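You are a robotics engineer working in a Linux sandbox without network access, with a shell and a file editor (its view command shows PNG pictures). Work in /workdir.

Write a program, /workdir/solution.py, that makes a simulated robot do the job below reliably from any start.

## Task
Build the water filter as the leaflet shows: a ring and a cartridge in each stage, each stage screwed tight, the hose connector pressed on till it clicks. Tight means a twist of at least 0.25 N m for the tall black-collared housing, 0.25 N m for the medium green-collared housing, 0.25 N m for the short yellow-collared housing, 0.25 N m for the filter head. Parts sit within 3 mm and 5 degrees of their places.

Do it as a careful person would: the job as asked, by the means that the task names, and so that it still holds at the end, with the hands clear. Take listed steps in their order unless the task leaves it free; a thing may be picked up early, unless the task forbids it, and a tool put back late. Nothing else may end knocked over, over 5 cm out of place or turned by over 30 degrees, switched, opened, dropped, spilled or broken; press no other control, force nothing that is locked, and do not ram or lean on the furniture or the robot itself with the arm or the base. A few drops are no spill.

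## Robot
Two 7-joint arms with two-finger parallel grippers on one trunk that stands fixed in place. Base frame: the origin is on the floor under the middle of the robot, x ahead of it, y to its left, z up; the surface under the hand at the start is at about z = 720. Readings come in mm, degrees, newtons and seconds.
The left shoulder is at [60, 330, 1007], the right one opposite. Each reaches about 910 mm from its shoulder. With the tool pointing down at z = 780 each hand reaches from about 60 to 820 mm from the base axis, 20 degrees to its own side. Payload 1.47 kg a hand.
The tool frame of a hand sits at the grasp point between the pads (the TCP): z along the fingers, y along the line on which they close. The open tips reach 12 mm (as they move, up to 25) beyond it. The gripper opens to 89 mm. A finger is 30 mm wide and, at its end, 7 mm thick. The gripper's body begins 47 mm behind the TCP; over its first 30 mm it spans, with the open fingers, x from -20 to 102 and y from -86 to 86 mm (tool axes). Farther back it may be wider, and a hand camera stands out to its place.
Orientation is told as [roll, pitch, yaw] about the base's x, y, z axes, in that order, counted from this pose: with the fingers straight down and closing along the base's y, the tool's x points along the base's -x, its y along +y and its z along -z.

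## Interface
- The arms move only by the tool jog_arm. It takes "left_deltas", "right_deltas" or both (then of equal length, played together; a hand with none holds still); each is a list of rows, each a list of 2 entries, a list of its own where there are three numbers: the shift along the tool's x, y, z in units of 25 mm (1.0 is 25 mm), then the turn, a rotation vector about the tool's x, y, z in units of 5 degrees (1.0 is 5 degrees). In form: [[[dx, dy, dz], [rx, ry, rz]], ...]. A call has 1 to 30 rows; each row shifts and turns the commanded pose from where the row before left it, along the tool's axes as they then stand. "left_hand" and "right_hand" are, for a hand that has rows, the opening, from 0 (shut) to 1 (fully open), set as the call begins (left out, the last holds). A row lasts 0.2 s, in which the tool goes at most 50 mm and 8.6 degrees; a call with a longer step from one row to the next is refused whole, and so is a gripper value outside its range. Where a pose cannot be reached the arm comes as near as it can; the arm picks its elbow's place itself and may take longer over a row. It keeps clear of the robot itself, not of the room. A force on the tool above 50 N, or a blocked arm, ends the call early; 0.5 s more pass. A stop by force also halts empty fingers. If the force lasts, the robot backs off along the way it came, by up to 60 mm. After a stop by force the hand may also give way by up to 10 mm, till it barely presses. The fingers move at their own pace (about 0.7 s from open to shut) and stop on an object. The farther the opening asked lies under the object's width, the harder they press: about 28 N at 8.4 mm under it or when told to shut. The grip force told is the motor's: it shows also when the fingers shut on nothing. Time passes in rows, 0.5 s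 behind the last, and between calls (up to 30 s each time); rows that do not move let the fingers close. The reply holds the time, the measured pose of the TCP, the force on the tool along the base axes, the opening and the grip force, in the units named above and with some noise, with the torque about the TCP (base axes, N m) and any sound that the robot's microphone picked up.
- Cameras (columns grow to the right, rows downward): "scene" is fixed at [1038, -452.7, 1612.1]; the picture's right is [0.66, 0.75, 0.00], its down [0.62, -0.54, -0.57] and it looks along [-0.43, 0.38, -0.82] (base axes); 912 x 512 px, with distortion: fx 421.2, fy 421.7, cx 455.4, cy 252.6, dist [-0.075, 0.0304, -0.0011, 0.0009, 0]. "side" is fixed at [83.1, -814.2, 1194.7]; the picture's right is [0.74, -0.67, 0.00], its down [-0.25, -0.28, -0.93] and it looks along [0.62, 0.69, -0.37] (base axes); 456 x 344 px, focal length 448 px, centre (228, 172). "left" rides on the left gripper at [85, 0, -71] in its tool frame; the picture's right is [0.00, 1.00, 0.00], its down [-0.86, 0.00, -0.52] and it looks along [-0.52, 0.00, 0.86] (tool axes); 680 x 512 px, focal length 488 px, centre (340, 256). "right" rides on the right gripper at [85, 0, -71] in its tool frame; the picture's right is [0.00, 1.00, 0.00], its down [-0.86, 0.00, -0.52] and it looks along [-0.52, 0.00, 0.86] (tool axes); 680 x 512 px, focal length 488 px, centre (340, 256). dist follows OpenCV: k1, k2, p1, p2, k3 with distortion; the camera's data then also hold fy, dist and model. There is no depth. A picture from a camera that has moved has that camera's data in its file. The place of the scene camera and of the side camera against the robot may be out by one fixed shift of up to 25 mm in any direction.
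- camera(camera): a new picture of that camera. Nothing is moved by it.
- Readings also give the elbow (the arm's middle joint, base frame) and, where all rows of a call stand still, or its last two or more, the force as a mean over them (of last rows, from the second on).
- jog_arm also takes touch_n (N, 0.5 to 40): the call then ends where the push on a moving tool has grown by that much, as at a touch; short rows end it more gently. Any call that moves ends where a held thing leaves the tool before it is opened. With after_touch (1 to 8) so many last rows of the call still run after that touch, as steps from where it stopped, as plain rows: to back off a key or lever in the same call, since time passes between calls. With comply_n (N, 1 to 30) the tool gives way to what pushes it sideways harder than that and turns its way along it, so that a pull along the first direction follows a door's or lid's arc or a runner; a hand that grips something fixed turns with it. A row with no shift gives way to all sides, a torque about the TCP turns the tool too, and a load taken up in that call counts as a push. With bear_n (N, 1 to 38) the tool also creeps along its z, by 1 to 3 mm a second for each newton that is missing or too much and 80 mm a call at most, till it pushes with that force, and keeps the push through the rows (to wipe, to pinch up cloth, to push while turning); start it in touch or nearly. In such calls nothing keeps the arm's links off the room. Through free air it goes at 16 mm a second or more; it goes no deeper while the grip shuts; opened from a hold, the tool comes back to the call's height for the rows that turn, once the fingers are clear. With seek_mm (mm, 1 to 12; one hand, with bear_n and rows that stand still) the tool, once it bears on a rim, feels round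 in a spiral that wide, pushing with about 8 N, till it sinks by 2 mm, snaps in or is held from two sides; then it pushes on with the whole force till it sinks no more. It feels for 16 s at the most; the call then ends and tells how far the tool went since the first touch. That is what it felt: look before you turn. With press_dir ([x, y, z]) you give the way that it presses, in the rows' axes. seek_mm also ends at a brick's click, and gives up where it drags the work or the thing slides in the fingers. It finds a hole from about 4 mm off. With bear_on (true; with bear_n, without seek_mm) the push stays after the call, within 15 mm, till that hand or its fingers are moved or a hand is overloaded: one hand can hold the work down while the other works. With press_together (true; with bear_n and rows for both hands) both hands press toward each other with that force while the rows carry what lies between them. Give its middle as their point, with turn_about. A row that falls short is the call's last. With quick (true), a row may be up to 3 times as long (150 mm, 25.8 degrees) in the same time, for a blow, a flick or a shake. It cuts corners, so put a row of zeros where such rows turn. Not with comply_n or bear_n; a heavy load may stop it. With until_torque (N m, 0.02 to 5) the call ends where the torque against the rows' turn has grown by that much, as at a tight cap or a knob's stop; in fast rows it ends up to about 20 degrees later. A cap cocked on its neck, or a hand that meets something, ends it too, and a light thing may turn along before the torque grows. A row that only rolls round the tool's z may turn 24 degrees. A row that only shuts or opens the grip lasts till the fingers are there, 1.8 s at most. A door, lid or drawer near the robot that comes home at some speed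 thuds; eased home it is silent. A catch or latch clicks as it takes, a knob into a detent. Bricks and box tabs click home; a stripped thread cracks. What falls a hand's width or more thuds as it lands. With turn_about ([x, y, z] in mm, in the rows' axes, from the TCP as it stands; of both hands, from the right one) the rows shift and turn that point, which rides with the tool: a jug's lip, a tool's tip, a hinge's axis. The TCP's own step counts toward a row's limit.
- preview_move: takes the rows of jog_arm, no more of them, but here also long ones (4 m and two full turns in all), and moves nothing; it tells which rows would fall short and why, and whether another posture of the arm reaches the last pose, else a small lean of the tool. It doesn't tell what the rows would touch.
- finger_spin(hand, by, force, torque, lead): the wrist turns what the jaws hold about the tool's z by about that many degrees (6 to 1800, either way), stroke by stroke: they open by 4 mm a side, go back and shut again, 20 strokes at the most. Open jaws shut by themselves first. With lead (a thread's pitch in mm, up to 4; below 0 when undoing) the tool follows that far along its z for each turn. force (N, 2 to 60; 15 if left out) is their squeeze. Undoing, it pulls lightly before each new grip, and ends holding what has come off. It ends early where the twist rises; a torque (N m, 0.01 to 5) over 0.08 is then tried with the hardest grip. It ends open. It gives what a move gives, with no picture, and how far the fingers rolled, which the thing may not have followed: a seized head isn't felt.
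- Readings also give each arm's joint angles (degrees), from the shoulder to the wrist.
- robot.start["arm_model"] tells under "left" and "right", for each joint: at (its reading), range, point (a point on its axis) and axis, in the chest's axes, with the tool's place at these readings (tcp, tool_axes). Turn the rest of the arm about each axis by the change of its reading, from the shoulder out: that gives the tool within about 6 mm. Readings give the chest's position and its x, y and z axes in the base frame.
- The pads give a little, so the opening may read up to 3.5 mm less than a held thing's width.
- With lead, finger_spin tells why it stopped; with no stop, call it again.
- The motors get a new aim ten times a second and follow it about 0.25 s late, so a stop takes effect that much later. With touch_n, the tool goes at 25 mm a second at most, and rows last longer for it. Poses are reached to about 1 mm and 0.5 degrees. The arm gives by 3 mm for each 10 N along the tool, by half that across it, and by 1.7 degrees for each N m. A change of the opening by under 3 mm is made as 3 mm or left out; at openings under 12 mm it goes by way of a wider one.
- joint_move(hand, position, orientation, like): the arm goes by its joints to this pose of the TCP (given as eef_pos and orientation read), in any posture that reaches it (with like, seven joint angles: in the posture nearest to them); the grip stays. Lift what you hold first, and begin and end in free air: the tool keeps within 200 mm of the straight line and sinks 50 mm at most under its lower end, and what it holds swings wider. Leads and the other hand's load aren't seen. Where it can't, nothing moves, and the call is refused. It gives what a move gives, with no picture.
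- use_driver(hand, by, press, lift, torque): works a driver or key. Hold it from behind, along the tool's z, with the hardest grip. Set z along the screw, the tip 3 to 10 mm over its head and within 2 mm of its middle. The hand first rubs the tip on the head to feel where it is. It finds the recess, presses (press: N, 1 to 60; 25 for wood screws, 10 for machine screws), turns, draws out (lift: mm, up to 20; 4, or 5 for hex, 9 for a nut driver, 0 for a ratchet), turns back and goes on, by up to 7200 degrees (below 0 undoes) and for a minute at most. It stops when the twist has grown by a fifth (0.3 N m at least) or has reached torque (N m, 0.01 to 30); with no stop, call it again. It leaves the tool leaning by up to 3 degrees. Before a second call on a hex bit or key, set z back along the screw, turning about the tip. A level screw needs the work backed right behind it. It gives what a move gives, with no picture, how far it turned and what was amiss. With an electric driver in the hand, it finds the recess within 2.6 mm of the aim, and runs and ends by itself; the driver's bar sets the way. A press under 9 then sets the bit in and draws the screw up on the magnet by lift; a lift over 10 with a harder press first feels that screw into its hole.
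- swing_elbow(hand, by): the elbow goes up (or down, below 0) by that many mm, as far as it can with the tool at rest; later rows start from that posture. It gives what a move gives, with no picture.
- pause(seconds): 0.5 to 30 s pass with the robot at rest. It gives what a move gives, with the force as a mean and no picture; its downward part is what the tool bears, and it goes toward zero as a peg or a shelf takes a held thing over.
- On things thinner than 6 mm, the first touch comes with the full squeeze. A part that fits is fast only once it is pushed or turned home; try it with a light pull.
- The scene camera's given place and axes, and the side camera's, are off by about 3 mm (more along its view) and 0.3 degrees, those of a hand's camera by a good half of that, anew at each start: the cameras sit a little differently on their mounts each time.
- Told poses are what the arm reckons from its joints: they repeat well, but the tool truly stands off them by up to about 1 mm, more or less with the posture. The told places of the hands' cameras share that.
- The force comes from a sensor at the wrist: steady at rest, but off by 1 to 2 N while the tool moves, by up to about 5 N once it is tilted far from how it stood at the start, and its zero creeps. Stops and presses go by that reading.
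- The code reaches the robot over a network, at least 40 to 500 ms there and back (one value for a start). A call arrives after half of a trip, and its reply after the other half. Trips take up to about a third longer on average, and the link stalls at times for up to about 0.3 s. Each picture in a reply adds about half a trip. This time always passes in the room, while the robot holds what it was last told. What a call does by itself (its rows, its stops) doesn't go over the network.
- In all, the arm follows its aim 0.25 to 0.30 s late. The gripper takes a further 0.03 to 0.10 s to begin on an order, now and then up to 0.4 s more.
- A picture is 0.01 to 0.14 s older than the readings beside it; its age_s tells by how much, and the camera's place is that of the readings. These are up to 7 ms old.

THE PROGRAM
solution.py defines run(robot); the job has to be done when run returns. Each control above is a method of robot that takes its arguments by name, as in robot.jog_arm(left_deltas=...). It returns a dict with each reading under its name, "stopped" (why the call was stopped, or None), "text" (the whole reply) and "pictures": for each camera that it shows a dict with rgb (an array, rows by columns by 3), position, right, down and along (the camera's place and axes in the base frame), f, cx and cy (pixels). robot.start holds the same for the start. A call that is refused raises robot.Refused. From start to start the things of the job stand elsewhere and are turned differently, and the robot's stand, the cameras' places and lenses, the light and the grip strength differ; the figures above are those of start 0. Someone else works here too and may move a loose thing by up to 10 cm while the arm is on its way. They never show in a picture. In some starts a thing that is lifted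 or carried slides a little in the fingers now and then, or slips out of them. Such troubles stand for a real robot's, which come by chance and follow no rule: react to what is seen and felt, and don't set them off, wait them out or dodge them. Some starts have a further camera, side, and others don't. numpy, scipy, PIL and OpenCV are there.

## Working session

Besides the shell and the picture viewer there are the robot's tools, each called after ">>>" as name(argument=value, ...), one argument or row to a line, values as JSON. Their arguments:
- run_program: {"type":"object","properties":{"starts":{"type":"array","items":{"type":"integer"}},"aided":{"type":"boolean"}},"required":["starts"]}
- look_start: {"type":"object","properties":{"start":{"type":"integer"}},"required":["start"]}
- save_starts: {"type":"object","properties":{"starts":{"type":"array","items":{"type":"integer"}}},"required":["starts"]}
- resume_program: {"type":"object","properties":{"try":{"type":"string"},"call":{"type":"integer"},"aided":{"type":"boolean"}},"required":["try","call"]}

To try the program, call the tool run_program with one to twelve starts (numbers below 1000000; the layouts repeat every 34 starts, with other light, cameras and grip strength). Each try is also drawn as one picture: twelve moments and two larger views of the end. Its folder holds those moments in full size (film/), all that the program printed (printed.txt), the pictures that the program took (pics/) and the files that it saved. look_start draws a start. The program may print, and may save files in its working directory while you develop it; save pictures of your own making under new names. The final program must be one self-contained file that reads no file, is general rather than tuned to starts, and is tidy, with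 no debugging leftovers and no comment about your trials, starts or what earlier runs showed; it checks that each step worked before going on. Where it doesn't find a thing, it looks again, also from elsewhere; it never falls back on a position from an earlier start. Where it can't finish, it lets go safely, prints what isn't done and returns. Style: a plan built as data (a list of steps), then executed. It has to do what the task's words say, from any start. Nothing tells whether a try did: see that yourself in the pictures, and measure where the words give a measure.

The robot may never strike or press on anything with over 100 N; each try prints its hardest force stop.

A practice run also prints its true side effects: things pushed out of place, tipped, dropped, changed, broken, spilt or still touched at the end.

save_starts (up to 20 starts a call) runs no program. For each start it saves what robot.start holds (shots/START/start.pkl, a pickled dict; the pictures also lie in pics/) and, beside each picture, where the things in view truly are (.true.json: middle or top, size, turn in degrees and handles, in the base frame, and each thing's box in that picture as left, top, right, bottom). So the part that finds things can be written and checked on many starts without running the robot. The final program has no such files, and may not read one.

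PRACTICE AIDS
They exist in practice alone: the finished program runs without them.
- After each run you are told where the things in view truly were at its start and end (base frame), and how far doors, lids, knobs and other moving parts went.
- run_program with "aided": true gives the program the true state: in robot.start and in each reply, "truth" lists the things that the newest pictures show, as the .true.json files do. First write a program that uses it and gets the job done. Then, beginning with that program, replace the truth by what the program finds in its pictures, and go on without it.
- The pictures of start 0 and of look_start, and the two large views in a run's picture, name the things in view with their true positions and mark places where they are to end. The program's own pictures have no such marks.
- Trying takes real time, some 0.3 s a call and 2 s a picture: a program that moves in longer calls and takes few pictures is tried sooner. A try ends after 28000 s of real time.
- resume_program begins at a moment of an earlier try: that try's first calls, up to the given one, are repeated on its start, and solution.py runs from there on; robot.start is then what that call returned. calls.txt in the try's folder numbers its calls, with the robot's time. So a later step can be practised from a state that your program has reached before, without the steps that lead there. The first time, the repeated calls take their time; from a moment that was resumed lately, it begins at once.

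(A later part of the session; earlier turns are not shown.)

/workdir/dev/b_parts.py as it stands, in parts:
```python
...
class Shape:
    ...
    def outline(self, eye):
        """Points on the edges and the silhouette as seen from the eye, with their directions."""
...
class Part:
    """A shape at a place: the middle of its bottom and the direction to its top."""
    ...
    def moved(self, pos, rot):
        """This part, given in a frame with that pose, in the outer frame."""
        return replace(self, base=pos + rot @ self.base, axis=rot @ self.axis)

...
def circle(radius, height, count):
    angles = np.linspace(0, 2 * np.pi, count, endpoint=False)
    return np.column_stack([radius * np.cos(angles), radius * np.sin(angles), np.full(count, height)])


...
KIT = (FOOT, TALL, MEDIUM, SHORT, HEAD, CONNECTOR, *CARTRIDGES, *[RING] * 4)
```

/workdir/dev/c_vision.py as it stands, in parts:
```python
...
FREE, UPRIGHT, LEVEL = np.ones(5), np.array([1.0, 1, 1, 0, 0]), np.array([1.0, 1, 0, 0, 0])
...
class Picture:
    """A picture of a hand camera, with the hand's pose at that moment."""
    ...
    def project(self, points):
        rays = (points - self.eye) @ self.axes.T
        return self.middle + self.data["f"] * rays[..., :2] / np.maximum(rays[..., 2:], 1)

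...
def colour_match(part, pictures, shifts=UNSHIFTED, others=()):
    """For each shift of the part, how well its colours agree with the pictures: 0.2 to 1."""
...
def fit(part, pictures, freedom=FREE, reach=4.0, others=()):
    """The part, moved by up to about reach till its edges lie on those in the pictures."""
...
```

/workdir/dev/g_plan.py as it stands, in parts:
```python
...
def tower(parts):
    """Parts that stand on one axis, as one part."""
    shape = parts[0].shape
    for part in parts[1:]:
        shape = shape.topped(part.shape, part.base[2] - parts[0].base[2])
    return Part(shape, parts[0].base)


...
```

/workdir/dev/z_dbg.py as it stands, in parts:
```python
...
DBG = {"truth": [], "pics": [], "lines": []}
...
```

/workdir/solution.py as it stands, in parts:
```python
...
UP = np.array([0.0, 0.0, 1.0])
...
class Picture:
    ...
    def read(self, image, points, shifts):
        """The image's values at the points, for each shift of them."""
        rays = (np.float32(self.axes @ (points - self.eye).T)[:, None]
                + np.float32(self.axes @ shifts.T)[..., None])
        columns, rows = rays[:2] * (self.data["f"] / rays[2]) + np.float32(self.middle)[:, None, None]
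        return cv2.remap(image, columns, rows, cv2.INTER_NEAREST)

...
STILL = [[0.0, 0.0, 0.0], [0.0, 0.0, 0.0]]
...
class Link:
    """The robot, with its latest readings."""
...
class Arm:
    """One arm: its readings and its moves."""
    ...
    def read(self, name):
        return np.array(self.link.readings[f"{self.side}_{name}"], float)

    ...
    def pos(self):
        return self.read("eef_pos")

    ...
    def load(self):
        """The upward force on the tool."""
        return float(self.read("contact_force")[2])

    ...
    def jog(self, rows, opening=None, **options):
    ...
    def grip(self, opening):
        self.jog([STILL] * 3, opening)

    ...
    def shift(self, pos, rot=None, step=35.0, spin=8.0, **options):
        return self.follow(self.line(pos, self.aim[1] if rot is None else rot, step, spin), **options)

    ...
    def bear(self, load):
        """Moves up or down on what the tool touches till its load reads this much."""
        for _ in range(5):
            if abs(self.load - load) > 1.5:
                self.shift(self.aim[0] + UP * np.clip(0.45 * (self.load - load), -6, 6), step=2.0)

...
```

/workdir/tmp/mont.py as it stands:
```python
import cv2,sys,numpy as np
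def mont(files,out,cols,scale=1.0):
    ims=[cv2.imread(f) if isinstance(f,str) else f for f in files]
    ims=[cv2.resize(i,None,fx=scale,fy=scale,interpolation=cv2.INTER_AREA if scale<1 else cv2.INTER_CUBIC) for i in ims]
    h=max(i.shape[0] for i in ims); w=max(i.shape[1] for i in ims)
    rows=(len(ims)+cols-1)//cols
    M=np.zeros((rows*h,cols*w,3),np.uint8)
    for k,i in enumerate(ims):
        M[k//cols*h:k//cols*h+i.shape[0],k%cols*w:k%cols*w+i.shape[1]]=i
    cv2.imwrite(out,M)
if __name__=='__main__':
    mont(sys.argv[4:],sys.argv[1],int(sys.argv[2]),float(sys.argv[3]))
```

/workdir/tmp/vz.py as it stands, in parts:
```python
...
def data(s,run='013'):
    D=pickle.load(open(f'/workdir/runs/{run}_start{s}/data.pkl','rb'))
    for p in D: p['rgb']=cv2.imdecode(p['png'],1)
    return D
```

>>> run_program(
  starts=[32,0],
  aided=true,
)

```text
start 32: the program ran to its end; ended at 636 s after 319 calls; force stops 0; side effects: none; picture: runs/015_start32/film.png
truly, at the start (base frame, mm): filter foot middle [634.0, 70.0, 752.0], turned -95.0 degrees; sealing ring middle [558.0, -164.0, 739.0], turned -90.0 degrees; carbon cartridge middle [694.0, -90.0, 753.0], turned -90.0 degrees; sealing ring middle [557.0, -242.0, 739.0], turned -90.0 degrees; zeolite cartridge middle [624.0, -89.0, 749.0], turned -90.0 degrees; sealing ring middle [636.0, -164.0, 739.0], turned -90.0 degrees; felt cartridge middle [554.0, -89.0, 745.0], turned -90.0 degrees; sealing ring middle [635.0, -242.0, 739.0], turned -90.0 degrees; mesh cartridge middle [702.0, -165.0, 739.0], turned -90.0 degrees; tall black-collared housing middle [682.0, 326.0, 757.0], turned -90.0 degrees; medium green-collared housing middle [682.0, 234.0, 753.0], turned -90.0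 degrees; short yellow-collared housing middle [578.0, 326.0, 749.0], turned -90.0 degrees; filter head middle [556.0, 240.0, 747.0], turned 114.0 degrees; hose connector middle [701.0, -243.0, 752.0], turned -90.0 degrees; cartridge board middle [624.0, -169.0, 728.0], turned -90.0 degrees; blue t-shirt middle [463.0, -456.0, 765.0], its own corners (two of the hem, then the upper outer ends) [[563.0, -500.0, 722.0], [530.0, -481.0, 721.0], [560.0, -416.0, 750.0], [560.0, -431.0, 724.0]], the middle of its top edge [405.0, -434.0, 798.0], 12% lying open
truly, at the end (base frame, mm): filter foot middle [429.0, -6.0, 752.0], turned -117.0 degrees; sealing ring middle [429.0, -6.0, 774.0], turned -86.0 degrees; carbon cartridge middle [428.0, -6.0, 801.0], turned -89.0 degrees; sealing ring middle [557.0, -242.0, 739.0], turned -90.0 degrees; zeolite cartridge middle [624.0, -89.0, 749.0], turned -90.0 degrees; sealing ring middle [636.0, -164.0, 739.0], turned -90.0 degrees; felt cartridge middle [554.0, -89.0, 745.0], turned -90.0 degrees; sealing ring middle [635.0, -242.0, 739.0], turned -90.0 degrees; mesh cartridge middle [702.0, -165.0, 739.0], turned -90.0 degrees; tall black-collared housing middle [429.0, -6.0, 812.0], turned 16.0 degrees; medium green-collared housing middle [682.0, 234.0, 753.0], turned -90.0 degrees; short yellow-collared housing middle [578.0, 326.0, 749.0], turned -90.0 degrees; filter head middle [556.0, 240.0, 747.0], turned 114.0 degrees; hose connector middle [701.0, -243.0, 752.0], turned -90.0 degrees; blue t-shirt middle [463.0, -456.0, 765.0], its own corners (two of the hem, then the upper outer ends) [[563.0, -500.0, 722.0], [530.0, -481.0, 721.0], [560.0, -416.0, 750.0], [560.0, -431.0, 724.0]], the middle of its top edge [405.0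, -434.0, 798.0], 12% lying open; green housing tray middle [630.0, 280.0, 728.0], turned -90.0 degrees

start 0: the program ran to its end; ended at 830 s after 464 calls; force stops 0; side effects: none; picture: runs/015_start0/film.png
truly, at the start (base frame, mm): filter foot middle [666.0, 36.0, 752.0], turned -85.0 degrees; sealing ring middle [562.0, -196.0, 739.0], turned -91.0 degrees; carbon cartridge middle [700.0, -125.0, 753.0], turned -91.0 degrees; sealing ring middle [560.0, -274.0, 739.0], turned -91.0 degrees; zeolite cartridge middle [626.0, -109.0, 749.0], turned -110.0 degrees; sealing ring middle [640.0, -198.0, 739.0], turned -91.0 degrees; felt cartridge middle [560.0, -121.0, 745.0], turned -91.0 degrees; sealing ring middle [638.0, -276.0, 739.0], turned -91.0 degrees; mesh cartridge middle [706.0, -200.0, 739.0], turned -91.0 degrees; tall black-collared housing middle [705.0, 273.0, 751.0], turned 167.0 degrees; medium green-collared housing middle [682.0, 184.0, 753.0], turned -90.0 degrees; short yellow-collared housing middle [574.0, 296.0, 749.0], turned -102.0 degrees; filter head middle [578.0, 184.0, 747.0], turned -90.0 degrees; hose connector middle [794.0, -342.0, 734.0], turned 138.0 degrees; cartridge board middle [627.0, -203.0, 728.0], turned -91.0 degrees; blue t-shirt middle [463.0, -506.0, 765.0], its own corners (two of the hem, then the upper outer ends) [[563.0, -550.0, 722.0], [530.0, -531.0, 721.0], [560.0, -466.0, 750.0], [560.0, -481.0, 724.0]], the middle of its top edge [405.0, -484.0, 798.0], 12% lying open
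truly, at the end (base frame, mm): filter foot middle [394.0, 65.0, 752.0], turned -107.0 degrees; sealing ring middle [394.0, 66.0, 774.0], turned -70.0 degrees; carbon cartridge middle [394.0, 65.0, 801.0], turned -86.0 degrees; sealing ring middle [560.0, -274.0, 739.0], turned -91.0 degrees; zeolite cartridge middle [626.0, -109.0, 749.0], turned -110.0 degrees; sealing ring middle [640.0, -198.0, 739.0], turned -91.0 degrees; felt cartridge middle [560.0, -121.0, 745.0], turned -91.0 degrees; sealing ring middle [638.0, -276.0, 739.0], turned -91.0 degrees; mesh cartridge middle [706.0, -200.0, 739.0], turned -91.0 degrees; tall black-collared housing middle [394.0, 65.0, 809.0], turned -136.0 degrees; medium green-collared housing middle [682.0, 184.0, 753.0], turned -90.0 degrees; short yellow-collared housing middle [574.0, 296.0, 749.0], turned -102.0 degrees; filter head middle [578.0, 184.0, 747.0], turned -90.0 degrees; hose connector middle [794.0, -342.0, 734.0], turned 138.0 degrees; blue t-shirt middle [463.0, -506.0, 765.0], its own corners (two of the hem, then the upper outer ends) [[563.0, -550.0, 722.0], [530.0, -531.0, 721.0], [560.0, -466.0, 750.0], [560.0, -481.0, 724.0]], the middle of its top edge [405.0, -484.0, 798.0], 12% lying open; green housing tray middle [630.0, 230.0, 728.0], turned -90.0 degrees
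```

```bash
cd /workdir; cut -c1-220 runs/015_start32/printed.txt | head -90
```

```text
   2   10 STEP set_out foot
  17   48 survey 14 of 14 tall [678 327 760] t1 s0.85 err[-3.8  0.8  3.4] T0 shor [575 327 753] t0 s0.92 err[-3.1  0.7  4.1] T0 ring [ 636 -165  736] t15 s0.48 err[-0.2 -1.  -2.8] T0
  22   65   seen foot [633  71 753] t0 s0.73 err[-0.8  0.9  1.2] T0 [0.7 0.7] moved 3.4
  22   65   grasp left top cost 0.1 lean 0 w 42 [0. 0. 1.]
  27   72   last foot [633  71 753] t0 s0.76 err[-1.   0.6  1.2] T0 moved 0.4
  30   80   grip w 42.3 of 42.4 short -0.8 touched 0 [-1.8 -0.8  0.5]
  32   83   hold foot [633  71 780] t0 s0.65 err[-0.6  0.8  0.5] T0 exp foot [632  71 781] t0 s0.73 err[-1.5  1.5  0.9] T0 d [-1.1  0.3  0.5] ang 0.3
  32   83   set down at [403.   70.  752.5] [0. 0. 1.] lean 0
  34   87   hold foot [402  70 772] t1 s0.65 err[-1.1  1.2 -0.1] T1 exp foot [402  70 773] t0 s0.65 err[-0.9  1.2  0.9] T1 d [ 0.1 -0.2  1. ] ang 0.5
  38   96   lower touched 1 [-0.6 -0.2  0.2] F [ -1.1   0.4 -15.1] free -17.7
  40  100 STEP calibrate foot
  51  127   track 0.23 [-0.6  0.1] foot [402  70 752] t0 s0.00 err[-27.   76.    0.5] T0
  55  134   search filter 0.70 [428.4  -3.  720. ]
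calibrate foot: the foot has moved
  58  140 STEP calibrate foot
  69  167   track 0.54 [ 1.  -2.7] foot [429  -6 752] t0 s0.00 err[0.4 0.3 0.5] T0
  69  167   camera [ 0.1 -0.3 -0.6 -0.2 -0.2 -0. ]
  69  167   track 0.76 [0.  0.2] foot [429  -6 752] t0 s0.00 err[0.4 0.5 0.5] T0
  81  198   track 0.50 [-2.2 -0.5] foot [427  -6 752] t0 s0.00 err[-1.8 -0.1  0.5] T0
  81  198   camera [ 2.   1.5 -1.5  0.1  0.  -0.1]
  81  198   track 0.84 [ 1.7 -0.3] foot [429  -6 752] t0 s0.00 err[-0.1 -0.3  0.5] T0
  81  198 STEP lay ring
  85  205   seen ring [ 557 -164  739] t0 s0.93 err[-0.7  0.  -0.3] T0 [0.8 0.8] moved 2.8
  85  205   grasp right top cost 0.2 lean 0 w 11 [0. 0. 1.]
  89  211   last ring [ 557 -164  739] t0 s0.76 err[-0.9  0.1 -0.3] T0 moved 0.2
  92  218   grip w 10.8 of 10.8 short 0.5 touched 0 [ 0.  -2.4  3. ]
  94  220   hold ring [ 557 -163  766] t1 s0.62 err[-0.6  0.4 -0.4] T0 exp ring [ 557 -163  766] t0 s0.93 err[-1.1 -0.  -0.3] T0 d [-0.6  0.4  0.1] ang 0.9
  96  224   hold ring [469  -5 807] t1 s0.63 err[-0.7 -0.  -0.3] T0 exp ring [469  -5 807] t1 s0.62 err[-0.7  0.  -0.2] T0 d [-0.  -0.1  0.2] ang 0.1
  96  224   track 0.77 [-0.2 -0.2] foot [429  -7 752] t0 s0.00 err[-0.3 -0.5  0.5] T0
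 101  234   lower touched 0 [ 0.7 -0.5  0. ] F [ 0.4 -0.5  0.3] free 0.0
 107  243   seen ring [428  -6 773] t1 s0.87 err[-0.8  0.2 -0.9] T0 [0.8 0.7] moved 1.3
 107  243   track 0.81 [0.1 0.6] foot [429  -6 752] t0 s0.00 err[-0.2  0.1  0.5] T0
 107  243   seat off [-0.6  0.1 -0.9] tilt 0.5
 107  243   seat off [-0.6  0.1 -0.9] tilt 0.5
 107  243   seat off [-0.6  0.1 -0.9] tilt 0.5
 107  243 STEP put carbon cartridge
 111  250   seen carb [694 -89 753] t2 s1.00 err[ 0.3  0.6 -0.3] T0 [0.9 0.8] moved 2.2
 111  250   grasp right top cost 0.1 lean 0 w 32 [0. 0. 1.]
 115  256   last carb [695 -89 753] t2 s0.80 err[ 0.5  0.6 -0.3] T0 moved 0.2
 118  263   grip w 32.1 of 32.0 short 0.1 touched 0 [-0.1 -0.5 -0.1]
 120  265   hold carb [694 -90 780] t1 s0.78 err[ 0.4  0.2 -0.6] T0 exp carb [694 -90 781] t2 s1.00 err[ 0.3 -0.1 -0.4] T0 d [-0.1  0.3  0.1] ang 1.1
 122  270   hold carb [469  -5 828] t0 s0.85 err[-0.2 -0.4 -0. ] T1 exp carb [469  -5 828] t0 s0.78 err[-0.2 -0.4  0.1] T1 d [ 0.1 -0.   0.1] ang 0.2
 122  270   track 0.71 [-0.5 -0.4] foot [428  -6 752] t0 s0.00 err[-0.7 -0.3  0.5] T0
 129  284   lower touched 1 [-0.1  0.1 -0.6] F [ 0.8 -0.6 -0.3] free -0.5
 135  293   seen carb [428  -6 801] t2 s0.85 err[-0.5  0.2 -0.2] T0 [0.7 0.7] moved 0.6
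 135  293   track 0.76 [0.4 0.4] foot [429  -6 752] t0 s0.00 err[-0.3  0.1  0.5] T0
 135  293   seat off [-0.3  0.1 -0.2] tilt 1.5
 135  293 STEP put tall housing
 140  305   seen tall [681 327 760] t1 s0.66 err[-0.9  1.   2.7] T0 [0.7 0.6] moved 2.9
 140  305   grasp left top cost 0.1 lean 0 w 42 [0. 0. 1.]
 145  312   last tall [681 327 760] t1 s0.63 err[-1.1  0.6  2.7] T0 moved 0.4
 148  319   grip w 42.0 of 42.4 short -0.0 touched 0 [-0.1 -0.5  0.4]
 150  321   hold tall [682 327 787] t0 s0.68 err[-0.4  0.6  1.8] T0 exp tall [681 326 788] t0 s0.66 err[-1.4  0.5  2.5] T0 d [-0.8  0.6  0.7] ang 0.7
 152  328   hold tall [434 -46 876] t0 s0.31 err[0.  0.6 0.5] T1 exp tall [434 -46 876] t0 s0.68 err[0.2 0.7 0.7] T1 d [-0.1 -0.2  0.2] ang 0.0
 152  328   track 0.54 [0.1 1.3] foot [429  -5 752] t0 s0.00 err[-0.2  1.4  0.5] T0
 159  343   lower touched 1 [-0.6 -0.8  1. ] F [ 1.5 -2.  -2. ] free -0.4
 166  353   seen tall [429  -5 816] t0 s0.48 err[-0.   1.4  0.6] T0 [0.5 0.6] moved 1.0
 166  353   track 0.36 [0.1 0.1] foot [429  -5 752] t0 s0.00 err[-0.1  1.5  0.5] T0
 166  353   seat off [ 0.  -0.1  1.1] tilt 0.5
 166  353 STEP screw tall housing
 174  369   regrip w 41.7 [-2.9 -0.7  0.2]
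 176  378     turn J7 48.4 z 858.8 twist 0.06 [-0.8 -2.4  6.9] None
 177  384     turn J7 -79.9 z 858.1 twist 0.03 [-3.7 -1.5  5.8] None
 178  389     turn J7 -166.4 z 857.7 twist 0.04 [-1.2  1.1  4.7] None
 185  402   regrip w 42.3 [-3.2 -1.2  0.3]
 187  405     turn J7 -171.1 z 858.1 twist 0.02 [-2.7  2.9  9.3] None
 192  414   regrip w 42.0 [-2.8 -1.3  0.1]
 195  419     turn J7 -171.2 z 858.2 twist 0.04 [-4.9  3.  11. ] None
 202  430   regrip w 42.3 [-2.9 -1.  -0.2]
 205  435     turn J7 -171.1 z 857.5 twist 0.04 [-2.4  2.9 10. ] None
 211  446   regrip w 42.3 [-0.7 -0.2  0.2]
 213  450     turn J7 -171.2 z 857.3 twist 0.04 [-1.5  2.4  9.7] None
 220  461   regrip w 41.7 [-0.6 -0.7  0.1]
 222  465     turn J7 -171.5 z 857.7 twist 0.01 [-2.1  2.9  9.4] None
 230  479   regrip w 42.3 [-2.8 -1.3  0.2]
 233  484     turn J7 -171.2 z 857.4 twist 0.05 [-3.5  3.5 11.3] None
 241  496   seen tall [430  -5 813] t1 s0.60 err[1.4 0.7 1.4] T0 [0.6 0.6] moved 2.0
 241  496   screwed twist 0.00 [ 2.1 -0.7  4.9]
screw tall housing: the tall housing is not screwed down tight
 244  502 STEP screw tall housing
 252  517   regrip w 42.3 [-3.  -1.6  0.4]
 254  521     turn J7 -168.8 z 859.9 twist 0.03 [-3.2  1.4  9. ] None
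 261  532   regrip w 41.7 [-3.  -1.2  0.1]
 263  536     turn J7 -168.6 z 860.3 twist 0.04 [-3.4  1.8  8.5] None
 270  547   regrip w 42.3 [-0.9  0.1  2.9]
 273  552     turn J7 -168.9 z 860.5 twist 0.05 [-1.8  2.3  9.6] None
 278  560   regrip w 42.3 [-0.4  0.3 -0.5]
 280  564     turn J7 -168.7 z 860.6 twist 0.03 [-1.7  2.   8.9] None
 287  576   regrip w 41.7 [-3.  -1.2 -0.3]
 290  581     turn J7 -168.8 z 860.5 twist 0.03 [-3.4  2.7 10.6] None
```

```bash
cd /workdir; cut -c1-200 runs/015_start0/printed.txt | awk 'NR>=38 && NR<=100' | grep -v "turn J7\|regrip"; tail -5 runs/015_start0/printed.txt | cut -c1-200; grep -n "turn J7" runs/015_start0/printed.txt | head -12 | cut -c1-150
```

```text
 106  248   hold carb [449  42 825] t0 s0.44 err[ 0.3  0.3 -0.5] T1 exp carb [449  42 824] t0 s0.59 err[ 0.4  0.2 -0.6] T1 d [ 0.1  0.  -0.2] ang 0.2
 106  248   track 0.59 [-0.1 -0.2] foot [409  38 752] t0 s0.00 err[-0.8  0.5  0.5] T0
 113  262   lower touched 1 [-0.3  0.5  0.2] F [-0.4 -0.1 -0.3] free -0.6
 119  271   seen carb [409  37 801] t1 s0.90 err[ 0.4  0.5 -0.3] T0 [0.7 0.8] moved 0.8
 119  271   track 0.72 [0.  0.3] foot [409  38 752] t0 s0.00 err[-0.8  0.8  0.5] T0
 119  271   seat off [ 0.1 -0.4 -0.3] tilt 1.4
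 119  271 STEP put tall housing
 124  284   seen tall [705 274 751] t91 s0.51 err[0.4 0.7 0.1] T91 [0.6 0.4] moved 3.1
 124  284   grasp left side cost 1.7 lean 30 w 55 [0. 0. 1.]
 128  290   last tall [705 274 751] t91 s0.41 err[0.4 0.5 0.1] T91 moved 0.2
 131  298   grip w 53.2 of 55.0 short 0.1 touched 0 [-1.3  0.8 -1.7]
 133  300   hold tall [706 274 779] t91 s0.53 err[-0.3  0.8  0.8] T91 exp tall [706 274 779] t91 s0.51 err[-0.4  0.8  0.9] T91 d [0.  0.2 0.1] ang 0.2
 133  300   set down at [459.1 269.5 753.5] [0. 0. 1.] lean 61
 135  306   hold tall [459 270 776] t1 s0.64 err[-0.1 -0.3  1. ] T1 exp tall [459 270 776] t0 s0.53 err[-0.1 -0.1  1. ] T1 d [-0.   0.  -0.2] ang 0.2
 139  314   lower touched 1 [0.1 0.8 1.2] F [ 4.4 -1.7  2.5] free 1.7
 145  325   seen tall [459 270 754] t0 s0.76 err[0.2 0.4 0.5] T0 [0.7 0.7] moved 1.1
 145  325   grasp left top cost 0.0 lean 0 w 42 [0. 0. 1.]
 150  332   last tall [459 270 754] t0 s0.69 err[0.2 0.1 0.5] T0 moved 0.3
 153  340   grip w 42.3 of 42.4 short -1.0 touched 0 [0.  0.  0.3]
 155  342   hold tall [459 271 783] t0 s0.74 err[-0.  -0.1  0.6] T0 exp tall [459 271 782] t0 s0.76 err[ 0.  -0.2 -0.3] T0 d [ 0.1 -0.  -0.8] ang 0.2
 157  347   hold tall [417  -1 873] t0 s0.38 err[-0.1 -0.2  0.8] T1 exp tall [417  -1 873] t0 s0.74 err[-0.  -0.3  0.9] T1 d [0.2 0.  0.1] ang 0.1
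 157  347   track 0.59 [-0.2 -0.8] foot [409  37 752] t0 s0.00 err[-0.9  0.   0.5] T0
 164  362   lower touched 1 [0.4 0.1 1.2] F [ 1.4  1.9 -1.5] free -0.5
 172  374   seen tall [409  36 815] t2 s0.63 err[-0.6 -1.1 -0.4] T0 [0.6 0.5] moved 1.3
 172  374   track 0.29 [ 0.4 -0.2] foot [409  37 752] t0 s0.00 err[-0.5 -0.2  0.5] T0
 172  374   seat off [-0.  -1.   0.1] tilt 1.9
 172  374 STEP screw tall housing
 458  817   regrip w 0.0 [ 1.9 -5.5  0. ]
 460  820    ! jog_arm {'stopped': 'stopped in row 3 (left hand): the held thing left the tool; the commanded pose is now the measured one'}
screw tall housing: the left arm was stopped: stopped in row 3 (left hand): the held thing left the tool; the commanded pose is now the measured one
Not done: screw tall housing, lay ring, put zeolite cartridge, put medium housing, screw medium housing, lay ring, put felt cartridge, put short housing, screw short housing, lay ring, put mesh cartri
                                                                                                                                                                                                        
66: 183  402     turn J7 22.9 z 858.7 twist 0.04 [-3.7  3.3  8. ] None
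67: 184  409     turn J7 -115.2 z 857.9 twist 0.05 [-3.2  2.4  6.5] None
68: 185  412     turn J7 -170.0 z 857.6 twist 0.04 [-3.2  3.   6.6] None
70: 195  442     turn J7 23.2 z 856.8 twist 0.05 [-2.1  1.3  7.1] None
71: 196  449     turn J7 -115.6 z 855.9 twist 0.04 [-1.8  1.1  5.3] None
72: 197  453     turn J7 -169.4 z 855.6 twist 0.05 [-1.9  1.1  5.3] None
74: 206  482     turn J7 23.0 z 854.9 twist -0.03 [-3.5  2.7  9. ] None
75: 207  488     turn J7 -114.1 z 854.2 twist -0.01 [-2.8  2.8  7.2] None
76: 208  492     turn J7 -168.1 z 853.9 twist 0.04 [-2.5  2.8  7.6] None
78: 216  515     turn J7 85.7 z 853.6 twist -0.10 [ 0.3 -0.5  1.8] stopped in row 17 (left hand): the torque grew by the amount asked; the commanded p
79: 217  516     turn J7 84.0 z 853.6 twist -0.20 [ 1.5 -1.4  0.1] stopped in row 2 (left hand): the torque grew by the amount asked; the commanded po
80: 218  518     turn J7 83.0 z 853.6 twist -0.29 [ 2.4 -1.8  0.3] stopped in row 2 (left hand): the torque grew by the amount asked; the commanded po
```

View /workdir/runs/015_start0/film.png

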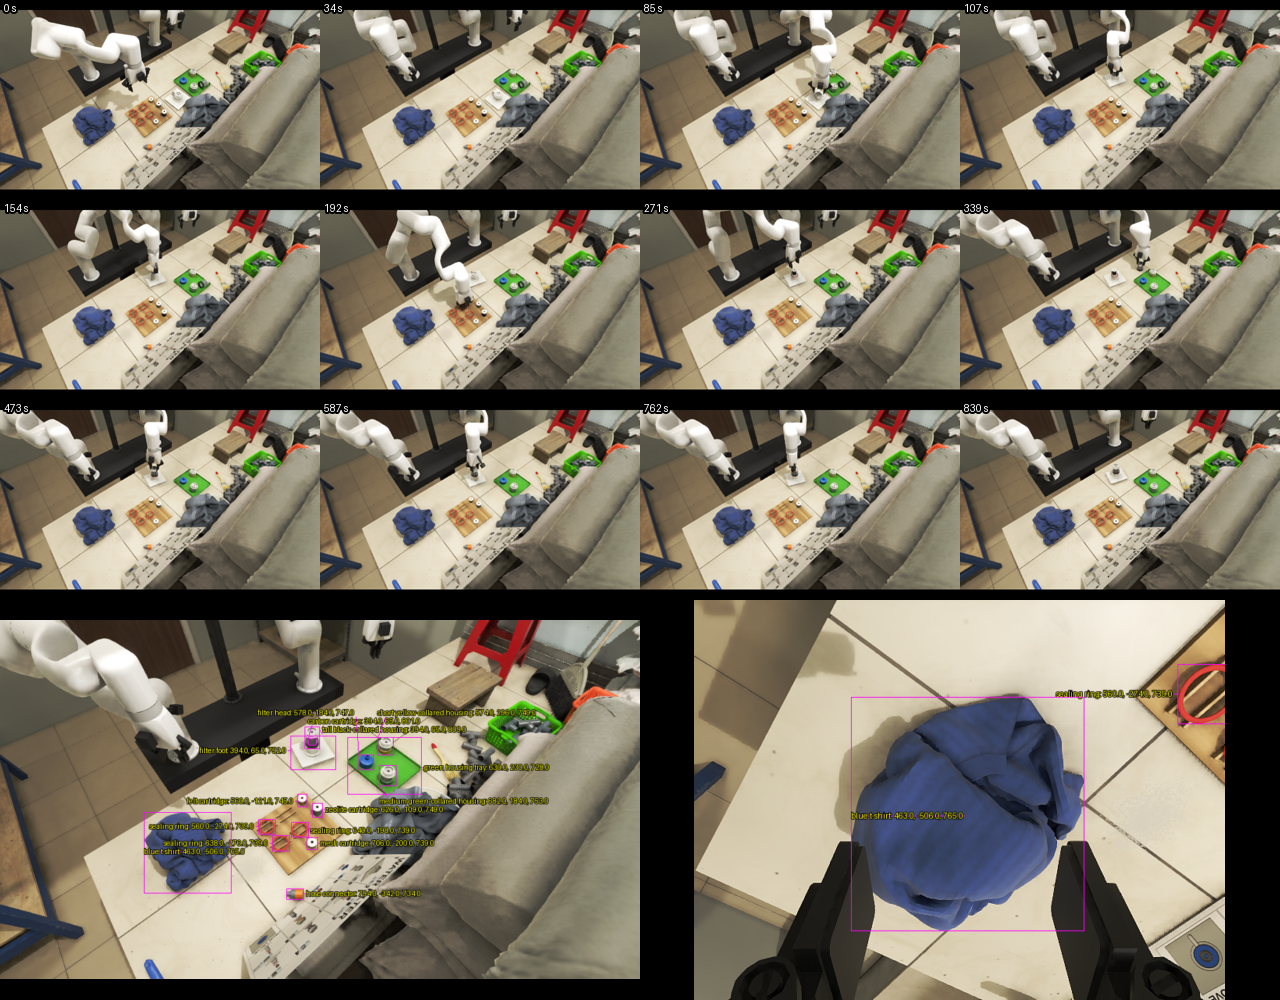

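```bash
cd /workdir; sed -n '64,65p;77,100p' runs/015_start0/printed.txt | cut -c1-110; grep -n "STEP\|screw\|regrip\|seen" runs/015_start0/printed.txt | sed -n '20,60p' | cut -c1-130; grep -h "creep" runs/01[12]_start16/printed.txt | head -12 | cut -c1-170
```

```text
 172  374 STEP screw tall housing
 180  391   regrip w 42.3 [ 0.5 -0.4  0.2]
 214  509   regrip w 42.0 [ 0.1 -0.1  0.6]
 216  515     turn J7 85.7 z 853.6 twist -0.10 [ 0.3 -0.5  1.8] stopped in row 17 (left hand): the torque grew
 217  516     turn J7 84.0 z 853.6 twist -0.20 [ 1.5 -1.4  0.1] stopped in row 2 (left hand): the torque grew 
 218  518     turn J7 83.0 z 853.6 twist -0.29 [ 2.4 -1.8  0.3] stopped in row 2 (left hand): the torque grew 
 219  519     turn J7 81.8 z 853.6 twist -0.38 [ 1.  -0.2  0.2] stopped in row 2 (left hand): the torque grew 
 220  520     turn J7 81.1 z 853.6 twist -0.40 [-0.1  1.1  0.4] stopped in row 2 (left hand): the torque grew 
 221  521     turn J7 80.3 z 853.5 twist -0.47 [-0.4  1.7  0.2] stopped in row 2 (left hand): the torque grew 
 222  522     turn J7 79.3 z 853.5 twist -0.54 [0.  1.  0.3] stopped in row 2 (left hand): the torque grew by 
 223  523     turn J7 78.6 z 853.5 twist -0.40 [0.3 1.5 2. ] stopped in row 2 (left hand): the torque grew by 
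 224  524     turn J7 77.9 z 853.5 twist -0.31 [1.4 0.7 0.4] stopped in row 2 (left hand): the torque grew by 
 225  526     turn J7 77.4 z 853.5 twist -0.44 [1.2 0.3 0.4] stopped in row 2 (left hand): the torque grew by 
 226  527     turn J7 76.8 z 853.5 twist -0.29 [1.6 0.1 0.2] stopped in row 2 (left hand): the torque grew by 
 227  528     turn J7 76.1 z 853.5 twist -0.34 [0.8 1.2 0.7] stopped in row 2 (left hand): the torque grew by 
 228  529     turn J7 75.6 z 853.5 twist -0.24 [1.2 0.7 0.3] stopped in row 2 (left hand): the torque grew by 
 229  530     turn J7 75.0 z 853.5 twist -0.32 [1.1 0.4 0.2] stopped in row 2 (left hand): the torque grew by 
 230  531     turn J7 74.5 z 853.5 twist -0.28 [1.  1.1 0.4] stopped in row 2 (left hand): the torque grew by 
 231  532     turn J7 74.1 z 853.5 twist -0.31 [ 0.5 -0.1  0.4] stopped in row 2 (left hand): the torque grew 
 232  534     turn J7 73.5 z 853.5 twist -0.33 [1.  0.5 0.3] stopped in row 2 (left hand): the torque grew by 
 233  535     turn J7 73.2 z 853.5 twist -0.33 [1.3 1.4 0.5] stopped in row 2 (left hand): the torque grew by 
 234  536     turn J7 72.6 z 853.6 twist -0.29 [0.9 0.6 0.8] stopped in row 2 (left hand): the torque grew by 
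 235  537     turn J7 72.2 z 853.6 twist -0.39 [0.8 0.8 0.3] stopped in row 2 (left hand): the torque grew by 
 236  538     turn J7 71.9 z 853.6 twist -0.14 [1.1 1.  0.4] stopped in row 2 (left hand): the torque grew by 
 237  539     turn J7 71.2 z 853.6 twist -0.24 [ 1.4 -1.   0.5] stopped in row 2 (left hand): the torque grew 
 238  540     turn J7 70.1 z 853.6 twist -0.31 [0.6 0.7 0.4] stopped in row 2 (left hand): the torque grew by 
306:screw tall housing: the left arm was stopped: stopped in row 5 (left hand): the held thing left the tool; the commanded pose i
307: 451  802 STEP screw tall housing
308: 458  817   regrip w 0.0 [ 1.9 -5.5  0. ]
310:screw tall housing: the left arm was stopped: stopped in row 3 (left hand): the held thing left the tool; the commanded pose i
311:Not done: screw tall housing, lay ring, put zeolite cartridge, put medium housing, screw medium housing, lay ring, put felt ca
creep -159.1 z 833.3 w 52.8 F [0.18 0.01 0.65] T [-0.12 -0.08 -0.  ] sd [0.38 0.35 0.03] [-84.0, -93.0]
creep -162.2 z 832.9 w 54.5 F [ 0.45 -0.14 -4.95] T [-0.05  0.01  0.  ] sd [0.39 0.14 0.02] [-74.0, -98.0]
creep -164.9 z 833.0 w 54.5 F [ 0.21 -0.21 -5.05] T [0.09 0.06 0.02] sd [0.28 0.08 0.04] [-77.0, -98.0]
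creep -167.9 z 833.1 w 54.5 F [ 0.03 -0.09 -2.36] T [0.03 0.04 0.01] sd [0.22 0.08 0.04] [-80.0, -98.0]
creep -171.0 z 833.1 w 54.5 F [ 0.21 -0.1  -2.37] T [0.41 0.12 0.01] sd [0.15 0.05 0.03] [-83.0, -98.0]
creep -174.1 z 833.1 w 54.5 F [ 0.06 -0.13 -2.43] T [-0.15 -0.02 -0.  ] sd [0.36 0.07 0.03] [-86.0, -98.0]
creep -177.0 z 833.1 w 54.5 F [ 0.17 -0.22 -2.5 ] T [0.01 0.03 0.01] sd [0.34 0.05 0.03] [-89.0, -98.0]
creep -144.0 z 855.0 w 42.4 F [-5.58  3.41 12.13] T [0.08 0.22 0.04] sd [0.01 0.02 0.01] [-58.0, -98.0]
creep -146.9 z 855.0 w 42.4 F [-5.6   3.49 11.87] T [0.09 0.21 0.03] sd [0.02 0.02 0.01] [-61.0, -98.0]
creep -149.9 z 854.9 w 42.4 F [-3.    1.94 10.74] T [0.17 0.19 0.03] sd [0.02 0.01 0.01] [-64.0, -98.0]
creep -153.1 z 854.9 w 42.4 F [-6.19  2.52 11.94] T [0.1  0.23 0.05] sd [0.01 0.01 0.01] [-67.0, -98.0]
creep -156.1 z 854.9 w 42.4 F [-6.37  2.16 11.91] T [0.14 0.23 0.04] sd [0.   0.01 0.01] [-70.0, -98.0]
```

```bash
cd /workdir; grep -h "creep\|stroke" runs/012_start16/printed.txt | tail -22 | cut -c1-130; sed -n '101,305p' runs/015_start0/printed.txt | cut -c1-80 | awk 'NR%12==0'; sed -n '296,305p' runs/015_start0/printed.txt | cut -c1-200;  sed -n '78p' runs/015_start0/printed.txt
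```

```text
creep [0.1, 0.2, 179.9] z 854.5 w 42.4 F [-10.72, 4.78, 15.3] T [0.1  0.25 0.11] sd [0.04 0.01 0.  ] []
creep [0.1, 0.2, 178.1] z 854.3 w 42.4 F [-10.78, 5.05, 15.58] T [0.01 0.23 0.18] sd [0.   0.01 0.01] [-91.0, -93.0]
creep [0.1, 0.5, 176.1] z 854.1 w 42.4 F [-6.58, 3.47, 13.04] T [-0.09  0.16  0.27] sd [0.02 0.01 0.02] []
creep [0.1, 0.6, 174.2] z 853.7 w 42.4 F [-7.12, 3.51, 13.07] T [-0.1   0.16  0.23] sd [0.01 0.   0.01] [-92.0, -93.0]
creep [0.1, 0.6, 172.5] z 853.4 w 42.4 F [-6.5, 2.92, 12.81] T [-0.11  0.19  0.24] sd [0.02 0.01 0.  ] []
creep [0.1, 0.8, 170.0] z 853.3 w 42.4 F [-3.93, 1.63, 10.85] T [-0.15  0.19  0.12] sd [0.01 0.02 0.02] [-94.0, -93.0]
creep [0.1, 0.5, 168.2] z 853.3 w 42.4 F [-3.62, 1.62, 10.68] T [-0.04  0.14  0.25] sd [0.01 0.02 0.04] []
creep [0.0, 0.4, 166.4] z 853.2 w 42.4 F [-3.55, 1.74, 10.73] T [0.08 0.17 0.3 ] sd [0.02 0.01 0.07] [-97.0, -93.0]
creep [0.1, 0.5, 164.7] z 853.2 w 42.0 F [-3.39, 1.28, 10.95] T [0.04 0.23 0.53] sd [0.18 0.05 0.07] []
creep [0.1, 0.6, 162.6] z 853.3 w 42.0 F [-4.49, 1.26, 11.15] T [-0.12  0.26  0.43] sd [0.   0.01 0.04] [-99.0, -93.0]
creep [0.0, 0.2, 160.5] z 853.2 w 42.0 F [-6.97, 2.01, 11.99] T [0.   0.24 0.35] sd [0.15 0.05 0.07] []
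creep [0.0, 0.1, 158.3] z 853.2 w 41.6 F [-6.44, 1.81, 11.73] T [0.12 0.26 0.48] sd [0.23 0.08 0.08] [-100.0, -93.0]
 250  554     turn J7 57.2 z 853.5 twist -0.34 [ 1.1 -1.   0.1] stopped in row 2
 262  568     turn J7 47.8 z 853.4 twist -0.29 [ 0.8 -0.4  0. ] stopped in row 2
 274  582     turn J7 42.5 z 853.2 twist -0.19 [-0.1  0.   0.2] stopped in row 2
 286  595     turn J7 35.0 z 853.5 twist -0.35 [0.1 0.7 1.5] stopped in row 2 (l
 298  609     turn J7 23.8 z 853.5 twist -0.42 [0.4 0.  0.3] stopped in row 2 (l
 310  622     turn J7 17.4 z 853.2 twist -0.44 [0.4 0.1 0.4] stopped in row 2 (l
 322  636     turn J7 7.0 z 853.3 twist -0.65 [ 0.  -0.1  0.1] stopped in row 2 
 334  650     turn J7 -4.0 z 853.4 twist -0.10 [-0.1  0.7  0.4] stopped in row 2
 346  664     turn J7 -9.4 z 853.3 twist -0.33 [ 0.3 -1.2  0. ] stopped in row 2
 358  678     turn J7 -19.4 z 853.4 twist -0.70 [ 0.2 -0.5  0.2] stopped in row 
 370  691     turn J7 -27.6 z 853.3 twist -0.34 [-0.1  0.1  0.5] stopped in row 
 382  705     turn J7 -37.1 z 853.5 twist -0.53 [-0.9 -0.3  0.4] stopped in row 
 394  719     turn J7 -49.7 z 853.5 twist -0.22 [-0.1  0.   0.2] stopped in row 
 406  733     turn J7 -55.8 z 853.6 twist -0.37 [-1.   0.5  0.8] stopped in row 
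 418  746     turn J7 -61.4 z 853.5 twist -0.33 [-0.2  0.2  0.5] stopped in row 
 430  760     turn J7 -66.2 z 853.5 twist -0.34 [-1.2 -2.5  0.5] stopped in row 
 447  794   regrip w 0.0 [ 2.3 -8.5  0.1]
 434  764     turn J7 -69.3 z 853.9 twist -0.24 [-1.7 -0.9  0.1] stopped in row 2 (left hand): the torque grew by the amount asked; the commanded pose is now the measured one
 435  765     turn J7 -70.3 z 854.0 twist -0.45 [-3.1 -4.9  0.3] stopped in row 2 (left hand): the torque grew by the amount asked; the commanded pose is now the measured one
 436  767     turn J7 -71.8 z 853.9 twist -0.41 [-2.2 -1.8  0.2] stopped in row 2 (left hand): the torque grew by the amount asked; the commanded pose is now the measured one
 437  768     turn J7 -73.7 z 854.2 twist -0.31 [-2.  -2.6  0. ] stopped in row 2 (left hand): the torque grew by the amount asked; the commanded pose is now the measured one
 438  769     turn J7 -73.2 z 855.0 twist -0.04 [-4.1 -7.1  0. ] stopped in row 2 (left hand): the torque grew by the amount asked; the commanded pose is now the measured one
 439  770     turn J7 -77.7 z 855.9 twist -0.02 [ 1.1 -2.4  0.9] stopped in row 3 (left hand): the torque grew by the amount asked; the commanded pose is now the measured one
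 440  775     turn J7 -165.9 z 854.7 twist 0.01 [0.  0.2 0. ] None
 441  776     turn J7 -170.7 z 854.8 twist -0.01 [-0.1  0.1 -0.1] None
 447  794   regrip w 0.0 [ 2.3 -8.5  0.1]
 448  796    ! jog_arm {'stopped': 'stopped in row 5 (left hand): the held thing left the tool; the commanded pose is now the measured one'}
 216  515     turn J7 85.7 z 853.6 twist -0.10 [ 0.3 -0.5  1.8] stopped in row 17 (left hand): the torque grew by the amount asked; the commanded pose is now the measured one
```

```bash
cd /workdir
cat > dev/x1.py <<'E'
def run(robot):
    link=Link(robot); a=Arm(link,'left')
    np.set_printoptions(precision=2,suppress=True,linewidth=200)
    def yaws():
        T=robot.camera(camera='side' if 'side' in robot.start['pictures'] else 'scene')['truth']
        return [t['yaw'] for n in('tall','filter foot') for t in T if t['name'].startswith(n)]
    def show(tag,y=True): print(tag,'J7 %.1f z %.1f w %.1f'%(a.read('joint angles')[6],a.pos[2],a.opening),a.read('contact_force'),a.read('ft_torque'),yaws() if y else '')
    a.jog([STILL]*3); show('start'); f0=a.load
    a.shift(a.aim[0]-1.0*UP); a.grip(0); a.bear(f0+PRESS); show('grip')
    r=a.jog([[[0,0,0],[0,0,3/5]]]*28+[STILL]*2,until_torque=0.12); show('stroke')
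    if not r['stopped']: r=a.jog([[[0,0,0],[0,0,3/5]]]*28+[STILL]*2,until_torque=0.12); show('stroke')
    a.bear(f0+PRESS); show('press',False)
    for k in range(14):
        a.jog([[[0,0,0],[0,0,1/5]]]*2+[STILL]*2); show('creep',k%2)
        if a.twist>0.7: break
    a.bear(f0); a.grip(58); show('open')
PRESS=22
E
cat dev/[a-e]_*.py dev/x1.py > solution.py; sed -n '208,216p' runs/015_start0/calls.txt; python3 - <<'E'
import pickle
D=pickle.load(open('/workdir/runs/015_start0/data.pkl','rb'))
for p in D:
    if p['n']>160: print(p['n'],[(t['name'][:6],t['yaw']) for t in p['truth'] if t['name'].startswith(('tall','filter foot'))])
E
```

```text
208 491.9 s jog_arm
209 493.5 s jog_arm
210 495.4 s jog_arm
211 502.2 s jog_arm
212 505.9 s jog_arm
213 507.4 s jog_arm
214 509.3 s jog_arm
215 511.1 s jog_arm
216 515.3 s jog_arm
170 [('filter', -104.0), ('tall b', -106.0)]
172 [('filter', -104.0), ('tall b', -106.0)]
```

>>> resume_program(
  try="015_start0",
  call=213,
  aided=true,
)

```text
start 0: the program ran to its end; ended at 543 s after 22 calls; force stops 0; side effects: none; picture: runs/016_start0/film.png
truly, at the start (base frame, mm): filter foot middle [666.0, 36.0, 752.0], turned -85.0 degrees; sealing ring middle [562.0, -196.0, 739.0], turned -91.0 degrees; carbon cartridge middle [700.0, -125.0, 753.0], turned -91.0 degrees; sealing ring middle [560.0, -274.0, 739.0], turned -91.0 degrees; zeolite cartridge middle [626.0, -109.0, 749.0], turned -110.0 degrees; sealing ring middle [640.0, -198.0, 739.0], turned -91.0 degrees; felt cartridge middle [560.0, -121.0, 745.0], turned -91.0 degrees; sealing ring middle [638.0, -276.0, 739.0], turned -91.0 degrees; mesh cartridge middle [706.0, -200.0, 739.0], turned -91.0 degrees; tall black-collared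 housing middle [705.0, 273.0, 751.0], turned 167.0 degrees; medium green-collared housing middle [682.0, 184.0, 753.0], turned -90.0 degrees; short yellow-collared housing middle [574.0, 296.0, 749.0], turned -102.0 degrees; filter head middle [578.0, 184.0, 747.0], turned -90.0 degrees; hose connector middle [794.0, -342.0, 734.0], turned 138.0 degrees; cartridge board middle [627.0, -203.0, 728.0], turned -91.0 degrees; blue t-shirt middle [463.0, -506.0, 765.0], its own corners (two of the hem, then the upper outer ends) [[563.0, -550.0, 722.0], [530.0, -531.0, 721.0], [560.0, -466.0, 750.0], [560.0, -481.0, 724.0]], the middle of its top edge [405.0, -484.0, 798.0], 12% lying open
truly, at the end (base frame, mm): filter foot middle [410.0, 37.0, 752.0], turned -104.0 degrees; sealing ring middle [409.0, 37.0, 774.0], turned -68.0 degrees; carbon cartridge middle [409.0, 36.0, 801.0], turned -73.0 degrees; sealing ring middle [560.0, -274.0, 739.0], turned -91.0 degrees; zeolite cartridge middle [626.0, -109.0, 749.0], turned -110.0 degrees; sealing ring middle [640.0, -198.0, 739.0], turned -91.0 degrees; felt cartridge middle [560.0, -121.0, 745.0], turned -91.0 degrees; sealing ring middle [638.0, -276.0, 739.0], turned -91.0 degrees; mesh cartridge middle [706.0, -200.0, 739.0], turned -91.0 degrees; tall black-collared housing middle [410.0, 37.0, 809.0], turned -114.0 degrees; medium green-collared housing middle [682.0, 184.0, 753.0], turned -90.0 degrees; short yellow-collared housing middle [574.0, 296.0, 749.0], turned -102.0 degrees; filter head middle [578.0, 184.0, 747.0], turned -90.0 degrees; hose connector middle [794.0, -342.0, 734.0], turned 138.0 degrees; blue t-shirt middle [463.0, -506.0, 765.0], its own corners (two of the hem, then the upper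 outer ends) [[563.0, -550.0, 722.0], [530.0, -531.0, 721.0], [560.0, -466.0, 750.0], [560.0, -481.0, 724.0]], the middle of its top edge [405.0, -484.0, 798.0], 12% lying open; green housing tray middle [630.0, 230.0, 728.0], turned -90.0 degrees
start J7 161.8 z 854.2 w 58.8 [0.  0.  0.4] [0.   0.   0.01] [-30.0, -104.0]
grip J7 162.1 z 853.7 w 42.0 [-6.1  5.4 22.4] [0.04 0.23 0.05] [-30.0, -104.0]
stroke J7 83.8 z 853.2 w 42.0 [ 2.3 -1.6  0.2] [-0.13 -0.08 -0.11] [-108.0, -104.0]
press J7 84.2 z 853.2 w 42.0 [-7.7  6.8 21.6] [ 0.11  0.22 -0.03] 
creep J7 82.7 z 853.2 w 42.0 [-7.6  6.5 21.5] [0.08 0.3  0.18] 
creep J7 81.0 z 853.2 w 42.0 [-6.4  5.3 21.8] [0.61 0.66 0.3 ] [-111.0, -104.0]
creep J7 79.5 z 853.2 w 42.0 [-10.4   8.5  25. ] [0.11 0.37 0.49] 
creep J7 77.6 z 853.2 w 42.0 [-9.5  7.8 23.9] [0.1  0.28 0.71] [-114.0, -104.0]
open J7 76.4 z 853.2 w 58.0 [0.  0.1 0.2] [-0.01  0.    0.01] [-114.0, -104.0]
```

```bash
cd /workdir; ls runs/015_start32/pics | tail -12 | tr '\n' ' '; cat > tmp/r.py <<'E'
"""helpers for runs: P(run,n) -> Picture, parts"""
import sys,glob,pickle,os,cv2,numpy as np
sys.path.insert(0,'/workdir/tmp')
from mont import mont
_src=''.join(open(f).read() for f in sorted(glob.glob('/workdir/dev/[a-g]_*.py')))
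exec(compile(''.join(l for l in _src.splitlines(True) if not l.rstrip().endswith('# DBG')),'SRC','exec'),globals())
np.set_printoptions(precision=2,suppress=True,linewidth=200)
SH={s.name:s for s in KIT}
def unpack(q): return q and Part(SH[q[0]],q[1],q[2])
def rundata(run):
    d=glob.glob(f'/workdir/runs/{run}*')[0] if '/' not in run else run
    D=pickle.load(open(d+'/data.pkl','rb'))
    files=sorted(f for f in glob.glob(d+'/pics/*.png') if not os.path.basename(f).startswith('000'))
    files=files[-len(D):] if len(files)>=len(D) else files
    for p,f in zip(D,files): p['file']=f
    return {p['n']:p for p in D}
def P(p):
    p['rgb']=cv2.imread(p['file'])[:,:,::-1].copy()
    q=Picture(p,p['pos'],p['rot'],p['opening'],p['error'])
    q.held=p['held'] and unpack(p['held']).moved(p['pos'],p['rot']); q.loose=[unpack(x) for x in p['loose']]; q.stack=[unpack(x) for x in p['stack']]; q.truth=p['truth']
    return q
def draw(q,parts=(),s=1.0,box=None):
    im=np.ascontiguousarray(q.data['rgb'][:,:,::-1]); x0=y0=0
    if box is not None:
        c,h=box; u,v=q.project(c).astype(int); x0,y0=int(np.clip(u-h,0,680-2*h)),int(np.clip(v-h,0,512-2*h)); im=im[y0:y0+2*h,x0:x0+2*h]
    im=cv2.resize(im,None,fx=s,fy=s,interpolation=cv2.INTER_CUBIC if s>1 else cv2.INTER_AREA)
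    for part,col in zip(parts,[(255,0,255),(0,255,255),(255,255,0)]*9):
        for a,b in q.project(q.outline(part,[o for o in parts if o is not part])[0]): cv2.circle(im,(int((a+.5-x0)*s),int((b+.5-y0)*s)),0 if s<1.5 else 1,col,-1)
    return im
E
cat > tmp/a.py <<'E'
from r import *
D=rundata('015_start32'); ims=[]
for n in (150,152,166,96):
    q=P(D[n]); print(n,D[n]['file'][-14:])
    parts=([q.held] if q.held else [])+([tower(q.stack)] if q.stack else [])
    if q.held: print(fit(q.held,[q],FREE,3).score,colour_match(q.held,[q]),np.percentile(q.data['rgb'].max(2),90))
    ims.append(draw(q,parts))
mont(ims,'/workdir/tmp/m.png',2)
E
python3 tmp/a.py
```

```text
199_left.json 199_left.png 201_left.json 201_left.png 280_left.json 280_left.png 282_left.json 282_left.png 359_left.json 359_left.png 361_left.json 361_left.png 150 s/183_left.png
0.6750565554414476 [0.82] 210.0
152 s/186_left.png
0.30681957527995113 [0.38] 224.0
166 s/201_left.png
96 /123_right.png
0.6341440183775765 [0.83] 219.0
```

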